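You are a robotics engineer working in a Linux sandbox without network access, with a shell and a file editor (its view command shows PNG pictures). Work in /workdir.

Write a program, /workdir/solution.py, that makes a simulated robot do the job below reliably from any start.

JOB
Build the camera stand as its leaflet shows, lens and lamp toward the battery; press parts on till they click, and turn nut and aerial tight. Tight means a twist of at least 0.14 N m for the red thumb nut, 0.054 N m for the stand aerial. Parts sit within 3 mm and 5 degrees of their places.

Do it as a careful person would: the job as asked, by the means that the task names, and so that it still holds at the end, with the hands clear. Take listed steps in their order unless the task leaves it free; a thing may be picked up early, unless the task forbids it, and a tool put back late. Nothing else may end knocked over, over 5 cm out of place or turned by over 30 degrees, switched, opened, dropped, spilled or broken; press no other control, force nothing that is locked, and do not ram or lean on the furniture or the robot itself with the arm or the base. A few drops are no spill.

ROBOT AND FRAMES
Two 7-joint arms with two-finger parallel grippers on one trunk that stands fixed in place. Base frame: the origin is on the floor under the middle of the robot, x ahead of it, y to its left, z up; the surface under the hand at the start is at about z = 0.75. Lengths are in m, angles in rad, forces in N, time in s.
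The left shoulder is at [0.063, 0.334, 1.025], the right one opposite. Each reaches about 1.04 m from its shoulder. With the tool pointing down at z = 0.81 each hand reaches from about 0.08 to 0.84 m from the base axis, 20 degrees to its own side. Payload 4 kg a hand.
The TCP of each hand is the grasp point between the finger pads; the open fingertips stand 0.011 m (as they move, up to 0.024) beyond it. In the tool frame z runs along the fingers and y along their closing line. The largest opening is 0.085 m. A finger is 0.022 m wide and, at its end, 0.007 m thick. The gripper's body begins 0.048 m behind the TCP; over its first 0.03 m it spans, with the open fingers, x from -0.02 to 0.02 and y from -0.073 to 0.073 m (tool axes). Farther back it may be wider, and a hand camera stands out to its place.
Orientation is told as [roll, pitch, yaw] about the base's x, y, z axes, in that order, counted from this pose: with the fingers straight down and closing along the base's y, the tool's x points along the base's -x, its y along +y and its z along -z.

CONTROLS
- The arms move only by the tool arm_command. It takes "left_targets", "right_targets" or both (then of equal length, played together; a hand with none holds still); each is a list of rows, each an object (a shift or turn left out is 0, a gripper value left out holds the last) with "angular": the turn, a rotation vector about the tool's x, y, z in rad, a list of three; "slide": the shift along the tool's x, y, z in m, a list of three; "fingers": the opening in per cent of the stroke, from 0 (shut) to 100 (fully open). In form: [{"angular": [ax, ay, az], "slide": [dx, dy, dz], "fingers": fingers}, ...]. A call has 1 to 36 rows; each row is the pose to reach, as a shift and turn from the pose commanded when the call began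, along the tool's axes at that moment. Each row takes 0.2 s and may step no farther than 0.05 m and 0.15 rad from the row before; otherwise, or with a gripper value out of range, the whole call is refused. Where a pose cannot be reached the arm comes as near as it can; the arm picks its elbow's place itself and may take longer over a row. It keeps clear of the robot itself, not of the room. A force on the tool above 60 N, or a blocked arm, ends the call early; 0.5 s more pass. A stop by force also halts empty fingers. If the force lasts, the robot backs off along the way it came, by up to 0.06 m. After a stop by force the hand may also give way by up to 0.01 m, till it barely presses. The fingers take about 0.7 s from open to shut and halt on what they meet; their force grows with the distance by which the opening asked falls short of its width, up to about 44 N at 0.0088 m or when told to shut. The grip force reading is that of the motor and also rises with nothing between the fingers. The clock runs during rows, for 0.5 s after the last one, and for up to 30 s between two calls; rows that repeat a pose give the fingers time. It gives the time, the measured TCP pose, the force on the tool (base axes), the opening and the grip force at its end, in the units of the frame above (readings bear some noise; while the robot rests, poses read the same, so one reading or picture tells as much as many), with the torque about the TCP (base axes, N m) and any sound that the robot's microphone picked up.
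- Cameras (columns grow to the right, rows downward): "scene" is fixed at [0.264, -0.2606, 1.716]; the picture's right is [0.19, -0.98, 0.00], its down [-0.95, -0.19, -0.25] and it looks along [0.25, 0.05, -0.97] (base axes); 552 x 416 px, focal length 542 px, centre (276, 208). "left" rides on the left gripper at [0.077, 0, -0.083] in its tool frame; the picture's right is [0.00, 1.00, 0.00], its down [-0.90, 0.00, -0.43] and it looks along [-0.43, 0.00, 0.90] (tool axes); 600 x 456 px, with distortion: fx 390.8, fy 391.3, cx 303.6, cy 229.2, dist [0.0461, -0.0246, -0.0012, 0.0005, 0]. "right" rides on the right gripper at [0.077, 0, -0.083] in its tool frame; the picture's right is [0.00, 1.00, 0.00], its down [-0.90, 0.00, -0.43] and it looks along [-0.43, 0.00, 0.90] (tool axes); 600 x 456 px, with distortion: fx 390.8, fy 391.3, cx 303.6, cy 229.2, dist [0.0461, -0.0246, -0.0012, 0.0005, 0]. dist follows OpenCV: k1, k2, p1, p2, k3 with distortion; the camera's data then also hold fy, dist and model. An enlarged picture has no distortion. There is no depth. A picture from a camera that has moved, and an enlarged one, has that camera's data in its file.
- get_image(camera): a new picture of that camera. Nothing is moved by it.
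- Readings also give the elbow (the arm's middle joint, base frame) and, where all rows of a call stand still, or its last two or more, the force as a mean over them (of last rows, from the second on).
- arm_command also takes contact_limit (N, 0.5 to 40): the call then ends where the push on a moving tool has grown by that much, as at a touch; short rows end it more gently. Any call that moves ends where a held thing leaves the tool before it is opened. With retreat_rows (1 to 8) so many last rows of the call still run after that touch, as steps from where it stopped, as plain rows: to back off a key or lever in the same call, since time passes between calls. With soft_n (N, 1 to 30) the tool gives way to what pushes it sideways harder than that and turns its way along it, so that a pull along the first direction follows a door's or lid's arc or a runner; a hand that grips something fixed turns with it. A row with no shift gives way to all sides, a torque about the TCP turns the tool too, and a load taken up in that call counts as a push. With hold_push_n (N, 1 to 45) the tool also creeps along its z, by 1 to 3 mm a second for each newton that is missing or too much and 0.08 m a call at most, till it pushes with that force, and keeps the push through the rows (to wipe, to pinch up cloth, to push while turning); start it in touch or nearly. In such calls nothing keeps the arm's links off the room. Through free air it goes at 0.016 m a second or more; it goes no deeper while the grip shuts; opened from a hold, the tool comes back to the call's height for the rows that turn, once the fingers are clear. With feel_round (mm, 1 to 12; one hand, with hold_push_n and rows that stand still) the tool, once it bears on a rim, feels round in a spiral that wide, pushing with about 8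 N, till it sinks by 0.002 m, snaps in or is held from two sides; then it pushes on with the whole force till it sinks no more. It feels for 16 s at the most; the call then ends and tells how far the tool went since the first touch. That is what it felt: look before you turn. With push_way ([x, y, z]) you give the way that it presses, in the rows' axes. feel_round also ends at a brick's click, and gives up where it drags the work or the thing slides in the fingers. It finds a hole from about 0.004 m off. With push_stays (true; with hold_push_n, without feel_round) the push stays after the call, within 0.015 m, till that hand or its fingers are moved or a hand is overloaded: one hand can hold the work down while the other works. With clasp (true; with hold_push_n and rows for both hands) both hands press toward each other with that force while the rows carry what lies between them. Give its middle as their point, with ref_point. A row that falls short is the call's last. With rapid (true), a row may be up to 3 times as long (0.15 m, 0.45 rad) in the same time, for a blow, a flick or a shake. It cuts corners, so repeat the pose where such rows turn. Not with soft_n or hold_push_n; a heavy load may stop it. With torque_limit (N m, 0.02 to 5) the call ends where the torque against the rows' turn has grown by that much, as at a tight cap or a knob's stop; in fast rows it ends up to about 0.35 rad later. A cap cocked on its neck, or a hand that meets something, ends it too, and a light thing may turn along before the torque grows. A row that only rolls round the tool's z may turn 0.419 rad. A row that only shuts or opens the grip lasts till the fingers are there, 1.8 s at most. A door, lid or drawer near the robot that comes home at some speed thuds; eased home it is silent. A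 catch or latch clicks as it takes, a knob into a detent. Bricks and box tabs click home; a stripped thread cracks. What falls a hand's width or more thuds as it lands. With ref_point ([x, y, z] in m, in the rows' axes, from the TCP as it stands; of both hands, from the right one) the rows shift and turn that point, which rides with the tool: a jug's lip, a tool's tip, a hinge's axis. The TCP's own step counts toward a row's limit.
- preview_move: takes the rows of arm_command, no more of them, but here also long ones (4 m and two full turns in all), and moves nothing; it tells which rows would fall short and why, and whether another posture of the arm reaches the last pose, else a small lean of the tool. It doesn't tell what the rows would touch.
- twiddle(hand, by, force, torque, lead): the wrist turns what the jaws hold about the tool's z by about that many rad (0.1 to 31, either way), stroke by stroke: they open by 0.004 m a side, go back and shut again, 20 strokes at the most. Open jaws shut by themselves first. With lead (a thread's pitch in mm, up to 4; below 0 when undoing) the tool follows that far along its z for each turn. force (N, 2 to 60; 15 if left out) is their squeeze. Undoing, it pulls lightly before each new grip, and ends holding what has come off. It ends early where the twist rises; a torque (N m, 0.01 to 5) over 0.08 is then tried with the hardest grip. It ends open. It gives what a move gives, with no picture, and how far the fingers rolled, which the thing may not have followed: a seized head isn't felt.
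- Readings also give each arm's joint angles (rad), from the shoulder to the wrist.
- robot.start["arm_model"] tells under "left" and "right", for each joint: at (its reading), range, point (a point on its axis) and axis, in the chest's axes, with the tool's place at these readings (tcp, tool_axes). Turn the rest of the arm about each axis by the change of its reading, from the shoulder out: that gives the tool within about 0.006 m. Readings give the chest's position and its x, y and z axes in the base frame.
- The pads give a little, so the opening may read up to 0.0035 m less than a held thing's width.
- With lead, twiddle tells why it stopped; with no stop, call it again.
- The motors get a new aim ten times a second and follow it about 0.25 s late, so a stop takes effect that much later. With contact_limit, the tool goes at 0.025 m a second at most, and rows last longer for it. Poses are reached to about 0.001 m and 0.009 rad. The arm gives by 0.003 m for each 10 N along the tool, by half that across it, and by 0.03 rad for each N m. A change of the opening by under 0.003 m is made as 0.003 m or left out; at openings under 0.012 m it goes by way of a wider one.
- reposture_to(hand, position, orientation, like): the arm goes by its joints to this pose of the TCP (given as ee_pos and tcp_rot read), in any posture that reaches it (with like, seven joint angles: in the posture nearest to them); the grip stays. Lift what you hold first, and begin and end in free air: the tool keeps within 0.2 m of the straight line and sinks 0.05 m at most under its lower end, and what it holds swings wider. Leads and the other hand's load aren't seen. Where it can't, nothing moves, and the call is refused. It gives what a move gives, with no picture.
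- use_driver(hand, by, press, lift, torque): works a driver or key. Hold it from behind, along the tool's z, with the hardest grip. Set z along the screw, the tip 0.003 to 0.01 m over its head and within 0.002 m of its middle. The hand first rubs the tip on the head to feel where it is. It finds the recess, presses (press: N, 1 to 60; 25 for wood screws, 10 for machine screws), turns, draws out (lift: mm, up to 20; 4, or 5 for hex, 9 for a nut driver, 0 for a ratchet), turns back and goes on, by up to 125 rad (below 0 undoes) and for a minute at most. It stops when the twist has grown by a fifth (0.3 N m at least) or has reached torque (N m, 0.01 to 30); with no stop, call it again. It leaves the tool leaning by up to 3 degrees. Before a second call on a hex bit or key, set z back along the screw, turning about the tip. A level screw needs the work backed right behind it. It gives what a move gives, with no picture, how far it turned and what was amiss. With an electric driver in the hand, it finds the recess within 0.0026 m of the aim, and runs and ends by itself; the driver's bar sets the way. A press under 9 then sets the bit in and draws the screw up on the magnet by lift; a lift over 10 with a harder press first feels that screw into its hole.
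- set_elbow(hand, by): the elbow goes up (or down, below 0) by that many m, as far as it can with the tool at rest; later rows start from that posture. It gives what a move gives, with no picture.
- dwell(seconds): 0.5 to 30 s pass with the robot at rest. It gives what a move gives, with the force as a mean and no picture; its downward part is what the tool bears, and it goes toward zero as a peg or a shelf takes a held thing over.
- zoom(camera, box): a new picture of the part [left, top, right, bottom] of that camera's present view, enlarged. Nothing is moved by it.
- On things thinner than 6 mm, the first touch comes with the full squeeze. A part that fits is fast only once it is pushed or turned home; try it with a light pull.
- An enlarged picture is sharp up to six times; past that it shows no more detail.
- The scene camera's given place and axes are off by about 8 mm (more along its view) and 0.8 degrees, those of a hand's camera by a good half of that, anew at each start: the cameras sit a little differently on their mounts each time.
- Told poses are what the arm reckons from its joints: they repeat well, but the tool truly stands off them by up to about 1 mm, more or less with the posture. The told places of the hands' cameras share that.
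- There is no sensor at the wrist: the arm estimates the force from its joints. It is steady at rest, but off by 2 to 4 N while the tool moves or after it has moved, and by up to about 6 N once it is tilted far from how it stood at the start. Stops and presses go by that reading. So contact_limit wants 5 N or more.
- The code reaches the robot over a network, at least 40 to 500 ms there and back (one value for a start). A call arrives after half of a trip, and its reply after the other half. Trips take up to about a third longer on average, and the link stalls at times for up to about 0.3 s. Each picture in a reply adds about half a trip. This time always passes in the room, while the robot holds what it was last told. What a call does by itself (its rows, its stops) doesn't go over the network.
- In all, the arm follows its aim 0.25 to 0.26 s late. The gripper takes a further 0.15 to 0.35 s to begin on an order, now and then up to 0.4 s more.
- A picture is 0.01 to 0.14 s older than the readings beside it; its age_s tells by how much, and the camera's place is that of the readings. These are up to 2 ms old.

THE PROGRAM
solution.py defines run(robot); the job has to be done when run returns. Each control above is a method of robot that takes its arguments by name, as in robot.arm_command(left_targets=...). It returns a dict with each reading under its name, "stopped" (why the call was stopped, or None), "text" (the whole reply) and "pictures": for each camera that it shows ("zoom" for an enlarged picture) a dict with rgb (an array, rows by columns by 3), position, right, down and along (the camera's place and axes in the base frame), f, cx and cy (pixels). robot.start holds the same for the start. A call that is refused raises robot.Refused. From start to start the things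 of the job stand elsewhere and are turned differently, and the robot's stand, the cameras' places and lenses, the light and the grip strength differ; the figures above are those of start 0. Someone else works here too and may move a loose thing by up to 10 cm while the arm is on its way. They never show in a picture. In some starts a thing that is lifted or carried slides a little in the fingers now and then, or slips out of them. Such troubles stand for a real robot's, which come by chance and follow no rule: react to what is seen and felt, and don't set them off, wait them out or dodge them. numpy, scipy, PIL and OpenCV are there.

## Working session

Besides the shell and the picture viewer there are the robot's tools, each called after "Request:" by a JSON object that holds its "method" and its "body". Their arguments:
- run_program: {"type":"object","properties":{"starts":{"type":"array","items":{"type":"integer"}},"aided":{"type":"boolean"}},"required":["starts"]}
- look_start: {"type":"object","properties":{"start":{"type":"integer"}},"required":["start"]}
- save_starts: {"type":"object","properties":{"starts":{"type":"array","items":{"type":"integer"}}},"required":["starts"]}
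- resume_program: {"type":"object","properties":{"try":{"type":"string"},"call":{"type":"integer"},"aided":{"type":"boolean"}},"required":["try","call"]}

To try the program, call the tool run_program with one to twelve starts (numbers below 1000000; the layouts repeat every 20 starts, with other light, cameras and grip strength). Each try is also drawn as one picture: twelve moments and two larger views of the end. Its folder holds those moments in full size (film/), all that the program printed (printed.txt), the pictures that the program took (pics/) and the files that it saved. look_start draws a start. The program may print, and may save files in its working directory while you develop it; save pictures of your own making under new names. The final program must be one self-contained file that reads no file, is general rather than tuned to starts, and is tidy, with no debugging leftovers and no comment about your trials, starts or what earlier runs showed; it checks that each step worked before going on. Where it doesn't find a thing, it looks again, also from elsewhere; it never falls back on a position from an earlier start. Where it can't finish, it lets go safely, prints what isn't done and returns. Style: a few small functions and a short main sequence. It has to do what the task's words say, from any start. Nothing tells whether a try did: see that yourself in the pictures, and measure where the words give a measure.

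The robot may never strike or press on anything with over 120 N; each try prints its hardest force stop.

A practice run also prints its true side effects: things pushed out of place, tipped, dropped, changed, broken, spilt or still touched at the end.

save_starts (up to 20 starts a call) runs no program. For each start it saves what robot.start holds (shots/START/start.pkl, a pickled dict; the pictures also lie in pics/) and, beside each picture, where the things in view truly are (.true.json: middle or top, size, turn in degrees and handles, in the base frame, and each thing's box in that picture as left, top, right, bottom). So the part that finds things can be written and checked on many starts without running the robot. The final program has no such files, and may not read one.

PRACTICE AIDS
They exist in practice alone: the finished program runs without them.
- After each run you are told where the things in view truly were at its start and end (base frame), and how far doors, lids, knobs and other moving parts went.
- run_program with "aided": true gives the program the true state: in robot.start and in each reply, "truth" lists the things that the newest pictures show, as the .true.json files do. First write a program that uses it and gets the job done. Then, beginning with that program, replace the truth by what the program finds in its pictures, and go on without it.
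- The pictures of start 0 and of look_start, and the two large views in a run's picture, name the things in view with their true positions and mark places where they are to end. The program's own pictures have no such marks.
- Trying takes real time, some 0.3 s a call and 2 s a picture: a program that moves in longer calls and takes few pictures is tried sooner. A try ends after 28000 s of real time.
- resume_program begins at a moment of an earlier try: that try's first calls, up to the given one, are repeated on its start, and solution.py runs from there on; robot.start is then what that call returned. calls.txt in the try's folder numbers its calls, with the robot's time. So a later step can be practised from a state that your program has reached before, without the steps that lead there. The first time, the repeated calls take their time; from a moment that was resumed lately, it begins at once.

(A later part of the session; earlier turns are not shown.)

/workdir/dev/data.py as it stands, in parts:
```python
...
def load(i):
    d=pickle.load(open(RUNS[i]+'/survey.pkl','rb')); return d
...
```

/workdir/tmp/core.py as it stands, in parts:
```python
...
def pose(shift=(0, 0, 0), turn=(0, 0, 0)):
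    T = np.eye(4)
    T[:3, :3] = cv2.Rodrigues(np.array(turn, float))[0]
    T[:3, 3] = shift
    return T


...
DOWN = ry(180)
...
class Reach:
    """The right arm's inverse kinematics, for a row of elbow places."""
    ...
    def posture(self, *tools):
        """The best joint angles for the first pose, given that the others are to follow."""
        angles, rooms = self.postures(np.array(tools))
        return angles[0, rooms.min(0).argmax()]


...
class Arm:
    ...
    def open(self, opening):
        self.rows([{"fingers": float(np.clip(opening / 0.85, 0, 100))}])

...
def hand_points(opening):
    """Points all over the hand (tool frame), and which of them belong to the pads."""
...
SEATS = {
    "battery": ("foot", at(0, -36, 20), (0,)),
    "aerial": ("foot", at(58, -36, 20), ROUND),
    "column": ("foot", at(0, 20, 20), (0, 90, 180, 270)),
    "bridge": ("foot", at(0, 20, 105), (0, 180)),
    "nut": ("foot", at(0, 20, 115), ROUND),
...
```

```bash
cd /workdir && cat src/5_arm.py src/6_plan.py
```

```text
# ---------------------------------------------------------------- the arm

def turns_zyz(R):
    return np.arctan2(R[..., 1, 2], R[..., 0, 2]), np.arccos(np.clip(R[..., 2, 2], -1, 1)), \
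        np.arctan2(R[..., 2, 1], -R[..., 2, 0])


class Reach:
    """The right arm's inverse kinematics, for a row of elbow places."""

    SWIVELS = np.radians(np.arange(-60, 61, 15))

    def __init__(self, start):
        model = start["arm_model"]["right"]
        joints = 1000 * (np.array(model["point"]) + start["chest position"])
        self.shoulder, self.limits = joints[1], np.array(model["range"])
        self.upper, self.fore = np.linalg.norm(joints[3] - joints[1]), np.linalg.norm(joints[5] - joints[3])
        self.hand = 1000 * np.linalg.norm(np.array(model["tcp"]) - model["point"][5])
        self.straight, self.wall = np.array(model["tool_axes"]).T, -600.0
        for axis, angle in list(zip(model["axis"], model["at"]))[::-1]:
            self.straight = pose(turn=-angle * np.array(axis))[:3, :3] @ self.straight

    def postures(self, tools):
        """Joint angles (poses x swivels x 7) and how much room each posture leaves (rad, below 0 if out of reach)."""
        line = tools[:, :3, 3] - self.hand * tools[:, :3, 2] - self.shoulder
        span, line = np.linalg.norm(line, axis=1)[:, None], unit(line)[:, None]
        bend = np.arccos(np.clip((span ** 2 - self.upper ** 2 - self.fore ** 2) / (2 * self.upper * self.fore), -1, 1))
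        rise = np.arctan2(self.fore * np.sin(bend), self.upper + self.fore * np.cos(bend))[..., None]
        up = unit([0, 0, 1] - line * line[..., 2:])
        out = np.cos(self.SWIVELS)[:, None] * up + np.sin(self.SWIVELS)[:, None] * np.cross(line, up)
        upper = np.cos(rise) * line + np.sin(rise) * out
        hinge = np.cross(out, line)
        fore = unit(span[..., None] * line - self.upper * upper)
        q1, q2, q3 = turns_zyz(np.stack([np.cross(hinge, upper), hinge, upper], -1))
        q5, q6, q7 = turns_zyz(np.stack([np.cross(hinge, fore), hinge, fore], -2)
                               @ (tools[:, None, :3, :3] @ self.straight.T))
        back = np.abs(q3) > 2
        q1, q2, q3 = np.where(back, wrap(q1 + np.pi), q1), np.where(back, -q2, q2), np.where(back, wrap(q3 + np.pi), q3)
        angles = np.stack([q1, q2, -q3, bend + 0 * q1, -q5, q6, -q7], -1)
        room = np.minimum(angles - self.limits[:, 0], self.limits[:, 1] - angles).min(-1)
        aside = self.shoulder[1] + np.minimum(span * line[..., 1], self.upper * upper[..., 1] - 30) - self.wall
        room = np.minimum.reduce([room, q6 - 0.1, bend - 0.2 + 0 * q1, 2.2 - np.abs(q5), (aside - 55) / 150])
        return angles, np.minimum(room, 0.5) - 0.25 * self.SWIVELS ** 2

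    def room(self, *stages):
        """The room left along each of several moves; every stage is a stack with one pose per move."""
        angles, rooms = zip(*[self.postures(np.array(stage)) for stage in stages])
        rolls = np.array(angles)[..., 6]
        return np.where(np.ptp(rolls, axis=0) < 2, np.min(rooms, axis=0), -1).max(1)

    def posture(self, *tools):
        """The best joint angles for the first pose, given that the others are to follow."""
        angles, rooms = self.postures(np.array(tools))
        return angles[0, rooms.min(0).argmax()]


def glide(A, B, spin=None, stride=45.0, twist=0.14):
    """Poses along the straight way from A to B, turning by `spin` (rad) about the upright."""
    spin = wrap(heading(B) - heading(A)) if spin is None else spin
    rest = turn_of(inv(A) @ pose(turn=(0, 0, -spin)) @ B)
    shift = B[:3, 3] - A[:3, 3]
    count = int(max(np.linalg.norm(shift) / stride, (abs(spin) + np.linalg.norm(rest)) / twist)) + 1
    path = []
    for share in np.arange(1, count + 1) / count:
        T = pose(turn=(0, 0, share * spin)) @ A @ pose(turn=share * rest)
        T[:3, 3] = A[:3, 3] + share * shift
        path.append(T)
    return path


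class Arm:
    """One arm with its gripper and camera."""

    def __init__(self, robot, side):
        self.robot, self.side, self.reply, self.heard = robot, side, robot.start, []
        self.lens = robot.start["pictures"][side]

    def reading(self, name):
        return np.array(self.reply[f"{self.side}_{name}"])

    @property
    def tool(self):
        return pose(1000 * self.reading("ee_pos"), Rotation.from_euler("xyz", self.reading("tcp_rot")).as_rotvec()) @ DOWN

    @property
    def opening(self):
        return 1000 * float(self.reading("gripper_width"))

    def call(self, control, **arguments):
        self.reply = getattr(self.robot, control)(**arguments)
        return self.reply["stopped"]

    def rows(self, rows, **options):
        return self.call("arm_command", **{f"{self.side}_targets": rows}, **options)

    def follow(self, path, **options):
        """Runs through the poses; gives the reason if it was stopped on the way."""
        for first in range(0, len(path), 18):
            steps = [inv(self.tool) @ T for T in path[first:first + 18]]
            stopped = self.rows([{"slide": (step[:3, 3] / 1000).tolist(), "angular": turn_of(step).tolist()}
                                 for step in steps], **options)
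            if stopped:
                return stopped
        return None

    def move(self, T, stride=40.0, **options):
        return self.follow(glide(self.tool, T, stride=stride, twist=0.13) + [T], **options)

    def trim(self, T):
        """Takes out what is left of the offset from T, down to the arm's own step."""
        for _ in range(3):
            if np.abs(self.tool[:3, 3] - T[:3, 3]).max() > 0.6 or gap(self.tool, T)[1] > 0.55:
                self.move(T)

    def rise(self, height):
        return self.move(at(z=height) @ self.tool)

    def reposture(self, T, angles):
        orientation = Rotation.from_matrix((T @ DOWN)[:3, :3]).as_euler("xyz")
        try:
            self.call("reposture_to", hand=self.side, position=(T[:3, 3] / 1000).tolist(),
                      orientation=orientation.tolist(), like=angles.tolist())
        except self.robot.Refused:
            pass

    def open(self, opening):
        self.rows([{"fingers": float(np.clip(opening / 0.85, 0, 100))}])

    def picture(self):
        return View(self.robot.get_image(camera=self.side)["pictures"][self.side], self.opening)

    def close_up(self, points, margin=10.0):
        """An enlarged picture of the points with a margin (mm) round them."""
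        seen = apply(inv(self.tool @ MOUNT @ View.correction), points)
        depth = np.maximum(seen[:, 2:], 30)
        pixels = [self.lens["cx"], self.lens["cy"]] + self.lens["f"] * seen[:, :2] / depth
        size = np.array(self.lens["rgb"].shape[1::-1])
        border = margin * self.lens["f"] / depth.mean()
        low = np.clip(pixels.min(0) - border, 0, size - 80)
        high = np.clip(pixels.max(0) + border, low + 80, size)
        reply = self.robot.zoom(camera=self.side, box=[int(value) for value in (*low, *high)])
        return View(reply["pictures"]["zoom"], self.opening)


# ---------------------------------------------------------------- planning

def hand_points(opening):
    """Points all over the hand (tool frame), and which of them belong to the pads."""
    groups = []
    for width, depth, z0, z1, x, y in hand_boxes(opening):
        step = 7 if depth < 10 else 14
        axes = [np.linspace(low, high, int((high - low) / step) + 2) for low, high in
                ((x - width / 2, x + width / 2), (y - depth / 2, y + depth / 2), (z0, z1))]
        grid = np.stack(np.meshgrid(*axes, indexing="ij"), -1)
        skin = np.ones(grid.shape[:3], bool)
        skin[1:-1, 1:-1, 1:-1] = False
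        groups.append(np.c_[grid[skin], np.full(skin.sum(), depth < 10)])
    points = np.vstack(groups)
    return points[:, :3], points[:, 3] > 0


class Ground:
    """A map of how high things stand on the table, grown by several margins."""

    MARGINS, PRICES = (0, 2.5, 5, 10, 20), np.array([100, 3, 1.5, 1, 0.5])

    def __init__(self, clutter, things):
        heights = clutter.copy()
        for name, T in things.items():
            for solid in SHAPES[name].solids:
                corners = apply(T, solid.corners)
                heights = np.maximum(heights, footprint(corners) * np.float32(corners[:, 2].max() - TABLE))
        self.levels = np.array([cv2.dilate(heights + margin * (heights > 0), disc(margin)) for margin in self.MARGINS])

    def under(self, points):
        """How far each point lies under the map, for each margin."""
        row, column = cells(points)
        return self.levels[:, row, column] + TABLE - points[..., 2]

    def price(self, poses, points):
        """What it costs to have the points at each of the poses: 0 with room to spare, 100 or more on a clash."""
        return self.PRICES @ (self.under(apply(np.array(poses), points)).max(-1) > 0.5)

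    def hand_price(self, tools, opening):
        points, pads = hand_points(opening)
        low = apply(np.array(tools), points[~pads])[..., 2].min(-1) < TABLE + 6
        return self.price(tools, points[~pads]) + 0.5 * self.price(tools, points[pads]) + 100 * low


# Across what each part may be gripped (turn of the hand in degrees: width), how high above its underside the
# fingertips are in a grip from above, and at what height a slanting or sideways grip aims.
ROUND = range(0, 360, 30)
GRIPS = {
    "battery": ({0: 16, 180: 16, 90: 40, 270: 40}, 24, 24),
    "aerial": (dict.fromkeys(ROUND, 13), 26, 30),
    "column": (dict.fromkeys((0, 90, 180, 270), 24), 56, 58),
    "bridge": ({0: 30, 180: 30}, 2.5, 5),
    "nut": (dict.fromkeys(ROUND, 25.7), 3.5, 8),
    "camera": ({90: 42, 270: 42}, 22, 26),
    "lamp": ({90: 50, 270: 50}, 24, 28),
    "filter": ({0: 4, 180: 4}, 44.5, 46),
    "microphone": (dict.fromkeys((0, 90, 180, 270), 20.7), 42, 44),
}
# Where each part belongs: on which other part, at what pose in that one's frame, and in which turns it fits.
SEATS = {
    "battery": ("foot", at(0, -36, 20), (0,)),
    "aerial": ("foot", at(58, -36, 20), ROUND),
    "column": ("foot", at(0, 20, 20), (0, 90, 180, 270)),
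    "bridge": ("foot", at(0, 20, 105), (0, 180)),
    "nut": ("foot", at(0, 20, 115), ROUND),
    "camera": ("foot", at(-58, 20, 115), (0,)),
    "lamp": ("foot", at(58, 20, 115), (0,)),
    "filter": ("lamp", at(0, -14.6, 11.6), (0, 180)),
    "microphone": ("camera", at(0, 0, 34), ROUND),
}
SPARE = 18.0
BACK_OFF = at(z=-65)
Move = collections.namedtuple("Move", "price grip width target")


def slant(tool):
    """How far the tool leans (degrees): above 0 with its camera on top, below 0 with its camera underneath."""
    return np.degrees(np.arctan2(tool[2, 0], -tool[2, 2]))


def grips(name, leans, *places):
    """The ways to hold a part (tool pose in its frame, width) that suit each of its places."""
    widths, upright, sideways = GRIPS[name]
    for (turn, width), lean in itertools.product(widths.items(), leans):
        height, beyond = (upright, 0) if lean == 0 else (sideways, 10)
        grip = at(z=height) @ rz(turn) @ ry(lean) @ DOWN @ at(z=beyond - fingertip(width))
        tools = [T @ grip for T in places]
        if all(abs(tool[2, 1]) < 0.1 and -43 < slant(tool) < 58 for tool in tools):
            tips = [[-11, 0, fingertip(width)], [11, 0, fingertip(width)]]
            lack = max((TABLE + 2.5 - apply(tool, np.array(tips))[:, 2].min()) / -tool[2, 2] for tool in tools)
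            yield grip @ at(z=-max(lack, 0)), width


def reach_price(reach, *stages):
    room = reach.room(*stages)
    return np.where(room < 0.03, 100, 0) + 16 * (0.5 - room) ** 2


def pick_price(ground, reach, tools, width):
    """What it costs to bring the open hand to each of the tool poses and to lift it from there."""
    tools = np.array(tools)
    spare = np.maximum(ground.hand_price(tools, width + SPARE), ground.hand_price(tools @ at(z=-30), width + SPARE))
    return spare + reach_price(reach, tools, tools @ BACK_OFF, at(z=90) @ tools)


def moves(ground, reach, name, source, targets, leans):
    """The ways to bring a part from `source` to one of the `targets` (all with the same side up), cheapest first."""
    found = []
    for grip, width in grips(name, leans, source, targets[0]):
        taking = pick_price(ground, reach, [source @ grip], width)[0]
        if taking < 50:
            prices = taking + pick_price(ground, reach, np.array(targets) @ grip, width)
            found += [Move(price, grip, width, target) for price, target in zip(prices, targets) if price < 50]
    return sorted(found, key=lambda move: move.price)
```

```bash
cd /workdir && cat dev/exp2.py dev/show.py dev/data.py; cat tmp/s4.py tmp/survey_t.py
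```

```text
import pickle
np.set_printoptions(precision=1,suppress=True,linewidth=200)
View.correction=pose([2.9862,0.3529,2.5936],np.array([-3.7804,-0.9696,-2.6369])/1000)
P={'foot':at(494.2,-307.5,750)@rz(-96.1),'battery':at(358.3,-414.9,758)@rz(-142.2)@rx(90)@at(0,0,-24),
 'lamp':at(540.3,-476,766.4)@rz(-96.9)@rx(90)@at(0,4.4,-26),'camera':at(396.7,-103.4,772)@rz(-34.2)@rx(90)@at(0,0,-24),
 'column':at(677.6,-410.8,750)@rz(-84.6),'bridge':at(640.7,-267.6,750)@rz(-68.3),'nut':at(592.8,-142.3,750)@rz(-14.9),
 'microphone':at(496.4,-173.7,758)@rz(-40.6)@ry(82)@at(0,0,-30),'aerial':at(554.7,-75.1,754),'filter':at(614.7,-75.1,754),'rack':at(555,-75,750)}
CL=np.zeros(MAP,np.float32); CL[:]=np.clip((CORNER[0]+CELL*np.arange(MAP[0])-735)*1.55,0,280)[:,None]
LOG=[]
def say(a,tag,goal=None):
    r=a.reply; ex={k:v for k,v in r.items() if not k.startswith(('hardest','stops','left','right','chest','text','pictures','t','stopped'))}
    e='' if goal is None else (inv(goal)@a.tool@inv(a.G))[:3,3]
    print(' ',tag,e,'F',r['right_ft_force'],'M',r['right_torque'],'w',a.opening.__round__(1),r['right_finger_force'],(r['stopped'] or '')[:70],ex or '')
def ground(skip): return Ground(CL,{n:T for n,T in P.items() if n!=skip})
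class Stop(Exception): pass
def upright(T):
    U=pose(T[:3,3],(0,0,heading(T)))@DOWN; return U
def travel(a,T,name=None,G=None):
    A=a.tool; q=a.reach.posture(T); UA,UT=upright(A),upright(T)
    spin=wrap(heading(T)-heading(A)); spin+=2*np.pi*round((q[6]-a.reading('joint angles')[6]-spin)/2/np.pi)
    pts=hand_points(a.opening)[0]
    if name: pts=np.r_[pts,apply(inv(G),SHAPES[name].samples[::5,:3])]
    path=np.array([A]+glide(A,UA)+glide(UA,UT,spin,20)+glide(UT,T)); need=ground(name).under(apply(path,pts))[-1].max(-1)+15
    top=max((path[:,2,3]+need).max(),A[2,3],T[2,3]); up=lambda X:at(z=top-X[2,3])@X
    s=a.follow(glide(A,up(A))+glide(up(A),up(UA))+glide(up(UA),up(UT),spin)+glide(up(UT),up(T))+glide(up(T),T)+[T])
    if s: say(a,'STOP'); raise Stop(s)
    a.trim(T); qn=a.reading('joint angles')
    print('  travel top',top.round(),np.array(gap(a.tool,T)),'dq',np.abs(qn-q).max().round(2),'elbow',a.reading('elbow')*1000, (qn*10,q*10) if np.abs(qn-q).max()>0.8 else '')
    if gap(a.tool,T)[0]>3 or np.abs(qn-q).max()>0.8: a.reposture(T,q)
def see(a,n,T,extra=None,**k):
    pts=apply(T,SHAPES[n].corners); v=a.close_up(pts if extra is None else np.r_[pts,extra]); T2,s=fit([v],SHAPES[n],T,reaches=COARSE[2:],**k); D=inv(T)@T2
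    LOG.append((n,v.rgb,v.f,v.centre,v.told,T2)); pickle.dump(LOG,open('views.pkl','wb'))
    print('  see',n,D[:3,3],np.degrees(turn_of(D)),round(s,2)); return T2
def inhand(a,n):
    T=see(a,n,a.tool@inv(a.G),freedom=(3,1,1,5,100,5),frame=a.tool); a.G=inv(T)@a.tool
def pick(a,n,m):
    a.open(m.width+SPARE); travel(a,P[n]@m.grip@BACK_OFF); P[n]=see(a,n,P[n])
    a.move(P[n]@m.grip,stride=15,contact_limit=8); a.trim(P[n]@m.grip); a.open(0); a.G=inv(P[n])@a.tool; a.rows([{},{}]); say(a,'gripped',P[n])
    if abs(a.opening-m.width)>4: raise Stop('missed')
def spots(n,rest):
    g=ground(n); S=[at(x,y,TABLE) for x in range(380,600,30) for y in range(-540,-100,30)]
    pr=g.price(S,np.c_[np.r_[ring(120),ring(60),ring(10)],np.full(72,3)]); S=[S[i] for i in np.argsort(pr+[np.linalg.norm(s[:2,3]-P[n][:2,3])/300 for s in S])[:8]]
    R=rest.copy(); R[:3,3]=0; c=apply(R,SHAPES[n].corners); R=at(-c[:,0].mean(),-c[:,1].mean(),-c[:,2].min())@R
    return [s@rz(y)@R for s in S for y in ROUND]
def setdown(a,n,m):
    pick(a,n,m); travel(a,at(z=25)@m.target@a.G,n,a.G); inhand(a,n)
    a.move(at(z=5)@m.target@a.G); a.move(at(z=-4)@m.target@a.G,stride=1.5,contact_limit=6); say(a,'down',m.target)
    P[n]=a.tool@inv(a.G); a.open(m.width+SPARE); a.move(a.tool@BACK_OFF); P[n]=m.target
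def fetch(a,n,leans=(0,)):
    print('==',n,a.reply['t'])
    for i in range(4):
        base,seat,turns=SEATS[n]; g=ground(n)
        ms=moves(g,a.reach,n,P[n],[P[base]@seat@rz(t) for t in turns],leans)
        if ms: break
        ms=moves(g,a.reach,n,P[n],spots(n,HERE),(-55,-35,35,55)) if n!='microphone' else []
        if not ms or ms[0].price>8:
            S=spots(n,P[n]); ms=moves(g,a.reach,n,P[n],S,(-90,90))
            nxt=lambda U:min([pick_price(g,a.reach,[U@G],w)[0] for G,w in grips(n,leans if n=='microphone' else (-55,-35,35,55),U,at(z=TABLE))]+[99])
            ms=sorted(ms[:60],key=lambda m:m.price+nxt(m.target))
        print(' move',round(ms[0].price,1),round(slant(P[n]@ms[0].grip)),round(slant(ms[0].target@ms[0].grip)),ms[0].target[:3,3]); setdown(a,n,ms[0])
    m=ms[0]; print(' mount',round(m.price,1),m.width); pick(a,n,m); return inv(P[base])@m.target,m
def present(a,n,rel,h):
    base=SEATS[n][0]
    travel(a,at(z=h+15)@P[base]@rel@a.G,n,a.G); inhand(a,n)
    P[base]=see(a,base,P[base],blockers=[(SHAPES[n],a.tool@inv(a.G))]); goal=P[base]@rel
    a.move(at(z=h+3)@goal@a.G); a.trim(at(z=h+3)@goal@a.G); say(a,'above',goal); return goal
def way(a): return (a.tool[:3,:3].T@[0,0,-1]).tolist()
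def press(a,n,h,leans=(0,)):
    rel,m=fetch(a,n,leans); goal=present(a,n,rel,h)
    a.move(at(z=-3)@goal@a.G,stride=2,contact_limit=8); say(a,'touch',goal)
    for f in (10,18,26,34):
        a.rows([{}]*8,hold_push_n=f,push_way=way(a)); say(a,'push%d'%f,goal)
        if a.reply.get('heard'): break
    leave(a,n,m,goal)
def leave(a,n,m,goal):
    a.open(m.width+SPARE); say(a,'open',goal); a.move(a.tool@BACK_OFF); P[n]=goal; see(a,n,goal,freedom=(2,2,2,20,20,30)); say(a,'left')
def screw(a,n,h,lead,torque):
    rel,m=fetch(a,n); goal=present(a,n,rel,h)
    a.move(at(z=-3)@goal@a.G,stride=1.5,contact_limit=6); say(a,'touch',goal)
    for i in range(4):
        a.call('twiddle',hand='right',by=20,lead=lead,torque=torque); say(a,'twiddle',goal); print(a.reply['t'],a.reply['text'].split('\n')[0],a.reply['text'].split('\n')[-1])
        if a.reply['stopped']: break
    leave(a,n,m,goal)
def start(robot):
    robot.start.setdefault('pictures',{}); robot.start['pictures']={'right':dict(rgb=np.zeros((456,600,3)),f=390.8,cx=303.6,cy=229.2),'left':0}; a=Arm(robot,'right'); a.reach=Reach(pickle.loads(MODEL)); a.reach.wall=-680; return a
import sys,pickle; sys.path.insert(0,'/workdir/tmp')
import os; os.system('cd /workdir; cat src/[1-6]*.py > tmp/core.py')
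from core import *
from PIL import Image
def overlay(rgb,f,c,cam,items,col=(0,255,0)):
    im=np.clip((rgb/255.)**0.7*255*1.1,0,255).astype('u1').copy()
    for n,T in items:
        p,_=SHAPES[n].contour((inv(T)@cam)[:3,3]); s=apply(inv(cam)@T,p); px=c+f*s[:,:2]/s[:,2:]
        for u,v in px:
            if 0<=u<im.shape[1]-1 and 0<=v<im.shape[0]-1: im[int(round(v)),int(round(u))]=col
    return im
def sheet(ims,cols,w,h,out='/workdir/tmp/a.png',labels=None):
    rows=(len(ims)+cols-1)//cols; W=Image.new('RGB',(cols*w,rows*h))
    for k,i in enumerate(ims):
        s=min(w/i.shape[1],h/i.shape[0]); i=cv2.resize(i,None,fx=s,fy=s,interpolation=cv2.INTER_AREA) if s!=1 else i.copy()
        cv2.putText(i,str(labels[k] if labels else k),(3,14),0,.5,(255,255,0)); W.paste(Image.fromarray(i),((k%cols)*w,(k//cols)*h))
    W.save(out)
if __name__=='__main__':
    L=pickle.load(open(sys.argv[1]+'/views.pkl','rb')); C=pose([2.9862,0.3529,2.5936],np.array([-3.7804,-0.9696,-2.6369])/1000)
    idx=eval(sys.argv[2]) if len(sys.argv)>2 else range(len(L)); idx=list(idx)
    cols=int(sys.argv[3]) if len(sys.argv)>3 else 3; w=int(sys.argv[4]) if len(sys.argv)>4 else 600
    sheet([overlay(L[i][1],L[i][2],L[i][3],L[i][4]@C,[(L[i][0],L[i][5])]) for i in idx],cols,w,int(w*.76),labels=[f'{i} {L[i][0]}' for i in idx])
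import sys,glob,pickle; sys.path.insert(0,'/workdir/dev')
from show import *
RUNS=['/workdir/runs/025_start0']+glob.glob('/workdir/runs/02[678]_start*')
RUNS=sorted(RUNS,key=lambda r:int(r.split('start')[1])%20)
NAMES={'foot':'stand foot','battery':'stand battery','aerial':'stand aerial','column':'stand column','bridge':'stand bridge','nut':'red thumb nut','camera':'stand camera','lamp':'stand lamp','filter':'lamp filter','microphone':'plug-in microphone'}
def load(i):
    d=pickle.load(open(RUNS[i]+'/survey.pkl','rb')); return d
def truepose(n,t):
    c=1000*np.array(t['centre']); T=at(*c)@rz(t['yaw'])
    if n in('battery','camera','lamp') and t['tilt']>45: T=T@rx(90)
    if n=='microphone': T=T@rz(130.4)@ry(82)
    return T@at(*-SHAPES[n].middle*[1,1,1]) if n!='foot' else T@at(z=-20)
import sys; sys.path.insert(0,'dev')
from data import *
import time
np.set_printoptions(precision=1,suppress=True,linewidth=200)
CAL=pickle.load(open('tmp/cal.pkl','rb')); out={}
for i in eval(sys.argv[1]):
    d=load(i); View.correction,P=CAL[i]; t0=time.time()
    S=Survey([View(p,85) for p in d['views']],[]); line=f'{i:2d}'; K={}
    for n in RESTS:
        T=S.find(n,K)
        if T is None: line+=f' {n[:3]} NONE'; T=P[n]
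        else:
            e=np.linalg.norm(middle(n,T)-middle(n,P[n])); up=T[:3,2]@P[n][:3,2]
            if e>2.5 or up<.9: line+=f' {n[:3]} {e:.1f} {up:.1f}'
        K[n]=T
    C=S.clutter(K); out[i]=(K,C,S.right_edge())
    print(line,'edge',S.right_edge(),round(time.time()-t0))
pickle.dump(out,open(f'tmp/found{sys.argv[2]}.pkl','wb'))
def spin_to(a,T):
    spin=wrap(heading(T)-heading(a.tool)); q=a.reach.posture(T); spin+=2*np.pi*round((q[6]-a.reading('joint angles')[6]-spin)/2/np.pi)
    s=a.follow(glide(a.tool,T,spin)+[T]); qn=a.reading('joint angles')
    if s or gap(a.tool,T)[0]>2 or gap(a.tool,T)[1]>1 or abs(qn[6]-q[6])>0.3: print(s or '',T[:3,3],np.array(gap(a.tool,T)),'room',a.reach.room([T])[0].round(2),'elbow',a.reading('elbow')*1000,'q7',qn[6].round(2),q[6].round(2))
    return s
def run(robot):
    a=Arm(robot,'right'); a.reach=Reach(robot.start); l=Arm(robot,'left'); out=dict(views=[],truth={},calib=[],leaf=[],start={k:v for k,v in robot.start.items() if k not in('pictures',)})
    def shot(key,r):
        out[key].append(r['pictures'].get('right') or r['pictures']['zoom'])
        for t in r.get('truth',[]): out['truth'][t['name']]=t
    l.move(at(380,420,1100)@DOWN)
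    a.move(at(z=1080-a.tool[2,3])@a.tool)
    T=at(400,-380,1080)@rz(25)@DOWN; q=a.reach.posture(T); print(a.reading('joint angles'),q)
    if np.abs(q-a.reading('joint angles')).max()>1.5: a.reposture(T,q); print('reposture',a.reading('joint angles'),a.reply['t'])
    for x,y,yaw in ((340,-470,0),(540,-470,10),(540,-470,90),(600,-400,170),(600,-120,200),(500,-100,270),(520,-200,90),(380,-150,50),(480,-270,25)):
        spin_to(a,at(x,y,1080)@rz(yaw)@DOWN); shot('views',robot.get_image(camera='right'))
    spin_to(a,at(640,-400,1100)@rz(10)@ry(-5)@DOWN); shot('leaf',robot.get_image(camera='right')); shot('leaf',robot.zoom(camera='right',box=[0,30,420,350]))
    f=out['truth']['stand foot']; c=1000*np.array(f['centre'])
    az=np.degrees(np.arctan2(c[1]+334,c[0]-63))
    spin_to(a,at(c[0],c[1],1040)@rz(az+30)@DOWN)
    for yaw in (30,100,170,240):
        T=at(c[0],c[1],925)@rz(az+yaw)@DOWN@at(10,0,0); r=a.reach.room([T])[0]
        if r>0.03:
            if spin_to(a,T): break
            F=at(c[0],c[1],750)@rz(f['yaw']); v=a.close_up(apply(F,SHAPES['foot'].corners)); out['calib'].append(('foot',v.rgb,v.f,v.centre,v.told))
        else: print('skip',yaw,r)
    pickle.dump(out,open('survey.pkl','wb'))
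```

```bash
cd /workdir && ls runs | tr '\n' ' '; grep -h -A1 "twiddle" runs/02[0-4]*/printed.txt runs/01[6-9]*/printed.txt | cut -c1-330 | head -30; cat > tmp/j.py <<'E'
import sys; sys.path.insert(0,'dev')
from data import *
np.set_printoptions(precision=2,suppress=True,linewidth=200)
CAL=pickle.load(open('tmp/cal.pkl','rb'))
for i in range(20):
    s=load(i)['start']; r=Reach(s); T=pose(1000*np.array(s['right_ee_pos']), Rotation.from_euler("xyz", s["right_tcp_rot"]).as_rotvec()) @ DOWN
    P=CAL[i][1]; seat=P['foot']@SEATS['aerial'][1]
    print(i,np.array(s['right_joint angles']),r.posture(T),T[:3,3].round(),np.array(s['right_tcp_rot']).round(1),np.linalg.norm(seat[:2,3]-P['column'][:2,3]).round())
print(r.limits, len(hand_points(40)[0]))
E
python3 tmp/j.py
```

```text
002_start1 004_start0 005_start1 006_start0 008_start0 009_start0 010_start0 011_start0 012_start0 013_start0 014_start0 015_start0 016_start0 017_start0 018_start0 019_start0 020_start0 021_start0 022_start0 023_start0 024_start2 025_start0 025_start13 026_start104 026_start13 026_start23 027_start1 027_start10 027_start11 027_start12 027_start14 027_start15 027_start2 027_start5 027_start6 027_start7 027_start8 027_start9 028_start16 028_start17 028_start18 028_start19 0 [-0.01  0.28  0.65  1.51 -0.17  1.41 -2.48] [-0.48  0.25 -0.    1.5  -0.    1.39 -2.67] [ 427. -525. 1067.] [0. 0. 0.] 231.0
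1 [ 0.64  0.36  1.28  1.53 -0.35  1.51 -2.49] [ 0.62  0.39  1.27  1.51 -0.37  1.51 -2.5 ] [ 445. -430. 1085.] [-0. -0.  0.] 174.0
2 [-0.22  0.49  0.5   1.42 -0.23  1.29 -2.4 ] [-0.52  0.46 -0.    1.42  0.    1.26 -2.62] [ 482. -578.  997.] [-0.  0.  0.] 200.0
3 [-0.87  0.54 -1.5   1.49  0.53  1.6   2.54] [-0.86  0.38 -1.3   1.51  0.36  1.53  2.7 ] [ 442. -316. 1094.] [0. 0. 0.] 142.0
4 [ 2.   -0.63  1.32  1.6   0.61  1.69  2.49] [ 1.04  0.34  1.52  1.59 -0.34  1.53 -2.66] [ 415. -352. 1100.] [ 0. -0. -0.] 177.0
5 [-0.01  0.05  0.48  1.69 -0.02  1.41 -2.65] [ 0.73  0.18  1.36  1.68 -0.18  1.42 -2.48] [ 362. -476. 1083.] [0. 0. 0.] 62.0
6 [-0.01  0.08  0.49  1.64 -0.04  1.44 -2.64] [ 0.6   0.19  1.24  1.63 -0.18  1.45 -2.49] [ 372. -481. 1092.] [0. 0. 0.] 120.0
7 [ 0.02  0.32  0.74  1.37 -0.21  1.53 -2.44] [-0.48  0.28  0.    1.36  0.    1.51 -2.66] [ 439. -534. 1100.] [ 0.  0. -0.] 121.0
8 [-0.3   0.06  0.32  1.77 -0.02  1.32 -2.52] [-0.57  0.06 -0.    1.77  0.    1.31 -2.57] [ 334. -513. 1055.] [0. 0. 0.] 312.0
9 [-0.41  0.49  0.39  1.39 -0.19  1.3  -2.33] [-0.64  0.47 -0.    1.39 -0.    1.28 -2.5 ] [ 453. -630. 1000.] [0. 0. 0.] 317.0
10 [-0.13  0.39  0.57  1.49 -0.21  1.33 -2.42] [-0.51  0.36 -0.    1.48 -0.    1.31 -2.64] [ 454. -554. 1028.] [0. 0. 0.] 125.0
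11 [ 0.49  0.38  1.16  1.51 -0.35  1.48 -2.47] [ 0.5   0.42  1.19  1.49 -0.39  1.49 -2.45] [ 454. -453. 1075.] [0. 0. 0.] 136.0
12 [ 0.66  0.52  1.13  1.52 -0.47  1.4  -2.64] [ 0.72  0.64  1.33  1.51 -0.63  1.48 -2.52] [ 509. -350. 1023.] [ 0. -0.  0.] 233.0
13 [ 1.97 -0.65  1.31  1.67  0.63  1.64  2.47] [ 1.04  0.35  1.53  1.66 -0.35  1.47 -2.62] [ 409. -358. 1080.] [ 0.  0. -0.] 313.0
14 [ 0.49  0.3   1.06  1.48 -0.26  1.52 -2.58] [ 0.57  0.39  1.24  1.46 -0.37  1.55 -2.49] [ 448. -439. 1097.] [0. 0. 0.] 180.0
15 [ 0.3   0.19  0.86  1.58 -0.14  1.43 -2.57] [ 0.37  0.23  0.95  1.57 -0.19  1.44 -2.55] [ 409. -476. 1084.] [ 0. -0. -0.] 144.0
16 [-0.2   0.32  0.54  1.32 -0.16  1.54 -2.42] [-0.55  0.3   0.    1.31 -0.    1.53 -2.59] [ 433. -566. 1104.] [ 0. -0. -0.] 358.0
17 [ 0.68  0.59  1.44  1.58 -0.58  1.49 -2.35] [ 0.56  0.46  1.12  1.57 -0.42  1.38 -2.55] [ 478. -406. 1032.] [0. 0. 0.] 185.0
18 [ 0.01  0.47  0.77  1.37 -0.32  1.43 -2.4 ] [-0.45  0.4  -0.    1.36  0.    1.38 -2.69] [ 487. -542. 1042.] [-0.  0.  0.] 188.0
19 [ 0.72  0.46  1.22  1.42 -0.43  1.55 -2.67] [ 0.76  0.58  1.4   1.41 -0.57  1.62 -2.55] [ 492. -350. 1083.] [ 0. -0.  0.] 208.0
[[-3.05  3.05]
 [-2.2   2.2 ]
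 [-3.05  3.05]
 [ 0.03  2.53]
 [-3.05  3.05]
 [-2.04  2.04]
 [-3.05  3.05]] 1636
```

```bash
cd /workdir && grep -l "twiddle" runs/*/printed.txt; grep -h -A1 "twiddle" runs/*/printed.txt | cut -c1-420 | head -24; grep -h -i "roll" runs/*/printed.txt | cut -c1-300 | tail -12; cat runs/022_start0/printed.txt | cut -c1-200 | tail -40
```

```text
runs/012_start0/printed.txt
runs/013_start0/printed.txt
  twiddle [0.4 0.  1.8] F [-1.2, 0.4, 0.6] M [-0.09, -0.17, 0.08] w 18.7 0.0  {'hardest press of base, trunk or arm so far': '57 N', 'stops so far': 17, 'fingers rolled': 14.835, 'strokes': 6}
182.5 t: 182.5 strokes: 6
  twiddle [-0.6 -0.8  0.5] F [-0.4, 0.1, -0.1] M [0.14, -0.07, 0.18] w 18.7 0.1 the twist at the wrist rose to the torque asked for {'hardest press of base, trunk or arm so far': '57 N', 'stops so far': 17, 'fingers rolled': 3.368, 'strokes': 4}
218.1 t: 218.1 stopped: the twist at the wrist rose to the torque asked for
--
  twiddle [-0.7 -1.7  0.1] F [-0.1, 0.0, 0.1] M [0.13, 0.1, 0.07] w 18.7 0.1  {'fingers rolled': 14.835, 'strokes': 6}
176.3 t: 176.3 strokes: 6
  twiddle [-0.6 -0.4 -0.6] F [-0.8, 0.5, -0.6] M [-0.15, -0.01, 0.05] w 18.7 0.0 the twist at the wrist rose to the torque asked for {'fingers rolled': 3.822, 'strokes': 4}
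212.9 t: 212.9 stopped: the twist at the wrist rose to the torque asked for
--
  twiddle [-0.5 -1.3  5.4] F [0.2, 1.9, -0.3] M [-0.24, 0.1, 0.23] w 40.0 0.1  {'fingers rolled': 13.963, 'strokes': 5}
373.2 t: 373.2 strokes: 5
  twiddle [ 0.6 -0.   4.3] F [-0.2, -0.2, -0.1] M [0.05, -0.18, 0.25] w 38.2 0.0  {'fingers rolled': 12.566, 'strokes': 5}
432.7 t: 432.7 strokes: 5
  twiddle [0.3 0.2 3.4] F [-0.3, 0.7, -0.4] M [-0.05, -0.13, 0.13] w 38.2 0.2 the twist at the wrist rose to the torque asked for {'fingers rolled': 11.205, 'strokes': 6}
500.3 t: 500.3 stopped: the twist at the wrist rose to the torque asked for
  twiddle [0.4 0.  1.8] F [-1.2, 0.4, 0.6] M [-0.09, -0.17, 0.08] w 18.7 0.0  {'hardest press of base, trunk or arm so far': '57 N', 'stops so far': 17, 'fingers rolled': 14.835, 'strokes': 6}
  twiddle [-0.6 -0.8  0.5] F [-0.4, 0.1, -0.1] M [0.14, -0.07, 0.18] w 18.7 0.1 the twist at the wrist rose to the torque asked for {'hardest press of base, trunk or arm so far': '57 N', 'stops so far': 17, 'fingers rolled': 3.368, 'strokes': 4}
  twiddle [-0.7 -1.7  0.1] F [-0.1, 0.0, 0.1] M [0.13, 0.1, 0.07] w 18.7 0.1  {'fingers rolled': 14.835, 'strokes': 6}
  twiddle [-0.6 -0.4 -0.6] F [-0.8, 0.5, -0.6] M [-0.15, -0.01, 0.05] w 18.7 0.0 the twist at the wrist rose to the torque asked for {'fingers rolled': 3.822, 'strokes': 4}
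  twiddle [-0.5 -1.3  5.4] F [0.2, 1.9, -0.3] M [-0.24, 0.1, 0.23] w 40.0 0.1  {'fingers rolled': 13.963, 'strokes': 5}
  twiddle [ 0.6 -0.   4.3] F [-0.2, -0.2, -0.1] M [0.05, -0.18, 0.25] w 38.2 0.0  {'fingers rolled': 12.566, 'strokes': 5}
  twiddle [0.3 0.2 3.4] F [-0.3, 0.7, -0.4] M [-0.05, -0.13, 0.13] w 38.2 0.2 the twist at the wrist rose to the torque asked for {'fingers rolled': 11.205, 'strokes': 6}
fingers rolled: 1.92
  travel top 1018.0 [0.3 0.3] dq 0.04 elbow [ 261.1 -168.9 1358. ] 
  touch [ 1.5  0.9 -1.3] F [-0.8, -0.5, 3.9] M [-0.25, 0.18, 0.2] w 0.0 35.2  
  push5 [ 1.7  0.8 -1.7] F [0.8, -2.0, 4.8] M [-0.14, 0.33, 0.1] w 0.0 34.9  
  push8 [ 4.1  1.  -3.5] F [-1.0, -3.9, 8.3] M [-0.3, 0.22, 0.12] w 0.0 36.0  
  push11 [ 5.3  1.3 -4.2] F [-2.2, -5.6, 11.5] M [-0.33, 0.1, 0.12] w 0.0 35.2  
  push14 [ 6.5  1.1 -5.1] F [-2.2, -6.0, 14.3] M [-0.4, 0.2, 0.12] w 0.0 35.5  
  push18 [ 7.   1.3 -5.7] F [-3.6, -7.8, 17.7] M [-0.33, 0.34, 0.08] w 0.0 35.6  
  push22 [ 8.   1.5 -6.5] F [-4.9, -7.7, 21.6] M [-0.32, 0.36, 0.06] w 0.0 35.1  
  push26 [ 8.6  1.5 -6.9] F [-5.9, -8.1, 25.9] M [-0.34, 0.32, -0.01] w 0.0 35.6  
  up [ 0.2  0.6 20.1] F [1.3, 1.5, -1.3] M [-0.19, 0.26, -0.07] w 0.0 35.2  
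  travel top 1018.0 [0.6 0.2] dq 0.8 elbow [ 231.1 -323.  1409.1] 
  touch [-1.1  0.3 -1.2] F [-0.1, 3.2, 4.2] M [-0.13, 0.01, 0.22] w 0.0 34.2  
  push5 [-1.3  0.1 -1.5] F [0.3, 3.6, 4.4] M [-0.15, 0.0, 0.22] w 0.0 35.0  
  push8 [-3.2  1.  -3.1] F [1.1, 6.1, 7.1] M [-0.3, 0.15, 0.12] w 0.0 34.0  
  push11 [-4.2  1.1 -4.1] F [0.8, 6.5, 10.7] M [-0.06, 0.09, 0.11] w 0.0 33.9  
  push14 [-5.5  1.4 -5.2] F [1.1, 8.8, 14.5] M [-0.22, 0.22, 0.16] w 0.0 33.6  
  push18 [-7.3  2.  -6.1] F [-0.1, 11.2, 18.9] M [-0.38, 0.11, 0.13] w 0.0 33.7  {'heard': 'snap'}
  up [-0.2  0.7 22.7] F [0.7, 1.2, -1.4] M [-0.13, 0.14, 0.23] w 0.0 35.7  
```

```bash
cd /workdir && grep -l "calibrate=True" tmp/*.py; cat $(grep -l "calibrate=True" tmp/*.py | tail -1); grep -h "gripped" runs/*/printed.txt | cut -c1-150 | sort -u | awk '{print}' | tail -20; grep -h "  see" runs/013*/printed.txt runs/02[0-3]*/printed.txt | cut -c1-100 | head -50
```

```text
tmp/cal.py
tmp/cal2.py
import sys; sys.path.insert(0,'dev')
from data import *
import time
np.set_printoptions(precision=1,suppress=True,linewidth=200)
def mk(c):
    _,rgb,f,ce,told=c
    return View(dict(rgb=rgb,f=f,cx=ce[0],cy=ce[1],position=told[:3,3]/1000,right=told[:3,0],down=told[:3,1],along=told[:3,2]),85)
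out={}
for i in range(20):
    d=load(i); V=[View(p,85) for p in d['views']]; F0=truepose('foot',d['truth']['stand foot']); Z=[mk(c) for c in d['calib']]
    R=[]
    for g in (HERE,at(7),at(-7),at(0,7),at(0,-7)):
        View.correction=g; F,s=fit(V,SHAPES['foot'],F0,reaches=(12,8,6,4,3,2,2,1.5),calibrate=True); R.append((s,F,View.correction))
    s,F,View.correction=max(R,key=lambda r:r[0])
    F2,s2=fit(Z+V,SHAPES['foot'],F,reaches=FINE,calibrate=True)
    P={}; line=''
    for n,tn in NAMES.items():
        T0=truepose(n,d['truth'][tn]); best=None
        for y in ([0] if n!='microphone' else range(0,360,20)):
            c=apply(T0,SHAPES[n].middle[None])[0]; T1=at(*c)@rz(y)@at(*-c)@T0
            T,s=fit(V,SHAPES[n],T1,reaches=(4,3,2,2,1.5))
            if best is None or s>best[0]: best=(s,T)
        P[n]=best[1]; line+=f' {n[:3]} {best[0]:.2f} {np.linalg.norm(apply(best[1],SHAPES[n].middle[None])[0]-c):.1f}'
    c=1000*np.array(d['truth']['stand aerial']['centre']); P['rack']=at(c[0],c[1],750)
    print(i,np.array([r[0]*10 for r in R]),line)
    out[i]=(View.correction,P)
pickle.dump(out,open('tmp/cal.pkl','wb'))
  gripped [ 0.  0. -0.] F [-0.2, 0.5, 1.0] M [-0.02, -0.1, 0.14] w 12.2 43.4  {'hardest press of base, trunk or arm so far': '57 N', 'stops so far': 1
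  gripped [ 0.  0. -0.] F [-0.3, 1.5, -0.5] M [-0.13, 0.0, 0.08] w 40.0 43.8  
  gripped [ 0.  0. -0.] F [-1.2, 0.5, -0.7] M [0.19, -0.19, 0.11] w 0.0 34.9  {'hardest press of base, trunk or arm so far': '57 N', 'stops so far': 9
  gripped [ 0. -0.  0.] F [-0.1, 0.7, -0.3] M [-0.14, -0.11, 0.14] w 42.1 43.2  
  gripped [ 0. -0.  0.] F [-0.9, 0.6, 0.8] M [0.13, -0.06, 0.26] w 40.0 43.2  
  gripped [ 0. -0.  0.] F [-1.1, 1.0, 0.3] M [-0.07, -0.17, 0.11] w 26.6 43.9  
  gripped [ 0. -0.  0.] F [0.9, 1.4, 0.3] M [-0.16, 0.11, 0.11] w 20.5 43.6  
  gripped [ 0. -0. -0.] F [-1.1, 0.6, -1.1] M [-0.03, 0.05, 0.06] w 42.1 43.4  
  gripped [ 0. -0. -0.] F [0.1, 1.6, -0.6] M [-0.23, 0.01, 0.09] w 4.0 40.3  
  gripped [ 0. -0. -0.] F [0.4, 0.1, -0.3] M [-0.07, -0.01, 0.08] w 12.2 44.1  
  gripped [ 0.1  0.  -0. ] F [0.3, 2.5, 0.8] M [-0.3, -0.1, 0.19] w 50.0 43.4  
  gripped [ 0.1 -0.1 -0. ] F [0.0, 0.7, 1.4] M [-0.04, -0.02, 0.17] w 42.1 42.8  
  gripped [-0.  -0.1 -0. ] F [0.7, -0.1, 0.8] M [0.18, -0.02, 0.09] w 24.1 44.1  
  gripped [-0. -0.  0.] F [0.2, 3.2, -0.1] M [-0.3, 0.14, -0.14] w 20.5 43.8  
  gripped [-0. -0. -0.] F [-1.0, 1.9, 0.1] M [-0.26, -0.33, 0.23] w 40.0 43.9  
  gripped [-0.1 -0.   0. ] F [-0.1, 0.5, -1.5] M [0.04, -0.15, 0.17] w 50.0 42.9  
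  gripped [0. 0. 0.] F [-0.2, 0.7, 0.5] M [-0.24, -0.18, 0.02] w 29.9 43.3  
  gripped [0. 0. 0.] F [0.2, 0.6, 0.7] M [0.03, -0.01, 0.18] w 50.0 43.6  
  gripped [0. 0. 0.] F [0.2, 1.6, 0.4] M [-0.23, 0.05, 0.15] w 40.0 43.3  
gripped t 27.2 z [0.3539, -0.4064, 0.8804] F [-1.6, 0.5, -0.2] M [0.0, -0.31, 0.02] w 0.0 35.3  
  see battery [-0.4  0.  -0.1] [-0.  -0.1  0. ] 1.0
  see battery [ 0.1 -0.3 -0.1] [-1.2  0.   0. ] 0.96
  see battery [0.3 0.  0.1] [ 0.   0.2 -0. ] 0.99
  see battery [-0.1 -0.1 -0.3] [ 0.3 -0.   0. ] 1.0
  see battery [ 0.2  0.4 -0. ] [ 0.  -0.  -0.1] 0.98
  see battery [-0.1  0.8 -0.9] [0.4 0.  0. ] 0.85
  see foot [-0.   0.3 -0. ] [ 0.  0. -0.] 0.85
  see battery [ 0.3 -2.1 -0.9] [-2.4 -0.3  0.2] 0.9
  see aerial [ 0.5 -0.1 -0. ] [ -0.    0.  -11.1] 0.83
  see aerial [-0.3  0.1 -0.1] [-0.   0.9 -0. ] 0.81
  see foot [ 0.3 -0.7 -0. ] [-0.   0.   0.2] 0.67
  see aerial [-0.5 -0.3  0.3] [-0.5  0.1  0. ] 0.82
  see column [-0.  0. -0.] [-0.  -0.   0.4] 0.81
  see column [ 0.2  0.1 -0.5] [-0.2  0.5 -0. ] 0.91
  see foot [ 0.1 -0.1 -0. ] [-0.  -0.  -0.3] 0.61
  see column [ 0.2 -0.4 -0.5] [ 0.   0.1 -0.1] 0.74
  see bridge [ 0.  -0.1 -0. ] [0.  0.  0.1] 0.75
  see bridge [ 0.2  0.2 -0.4] [ 0.   0.2 -0.1] 0.9
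  see foot [-0.4  0.3 -0. ] [ 0.  -0.  -0.1] 0.61
  see bridge [-0.2 -0.1 -1.1] [-0.4 -0.7  0.2] 0.85
  see nut [-0.  -0.2  0. ] [ 0.   0.  10.3] 0.97
  see nut [0.4 0.4 0.3] [1.  0.5 0. ] 1.0
  see foot [-0.1  0.2 -0. ] [ 0.  -0.   0.1] 0.55
  see nut [-0.1  0.1  1.2] [0.3 0.2 0.2] 0.87
  see filter [ 5.3 -0.4  0. ] [-0.   0.  -1.2] 0.92
  see filter [-5.8  0.5  0.2] [0.1 3.  0. ] 0.94
  see lamp [ 0.4  0.5 -0. ] [ 0.   0.  -0.5] 0.83
  see filter [-0.3  0.6 -0.4] [ 0.9 -0.1  0.5] 0.81
  see microphone [-0.   0.1 -0.2] [ 0.1  0.  -0. ] 0.76
  see microphone [-0.   0.1  0.3] [0.1 0.3 0. ] 0.91
  see microphone [-0.1 -0.6 -0.6] [-0. -0.  0.] 0.81
  see microphone [0.3 0.3 0.1] [ 0.1 -0.1  0. ] 0.82
  see camera [ 0.2 -0.  -0. ] [0.  0.  0.4] 0.87
  see microphone [1.  0.6 0.6] [-0.  -0.4 -0.1] 0.78
```

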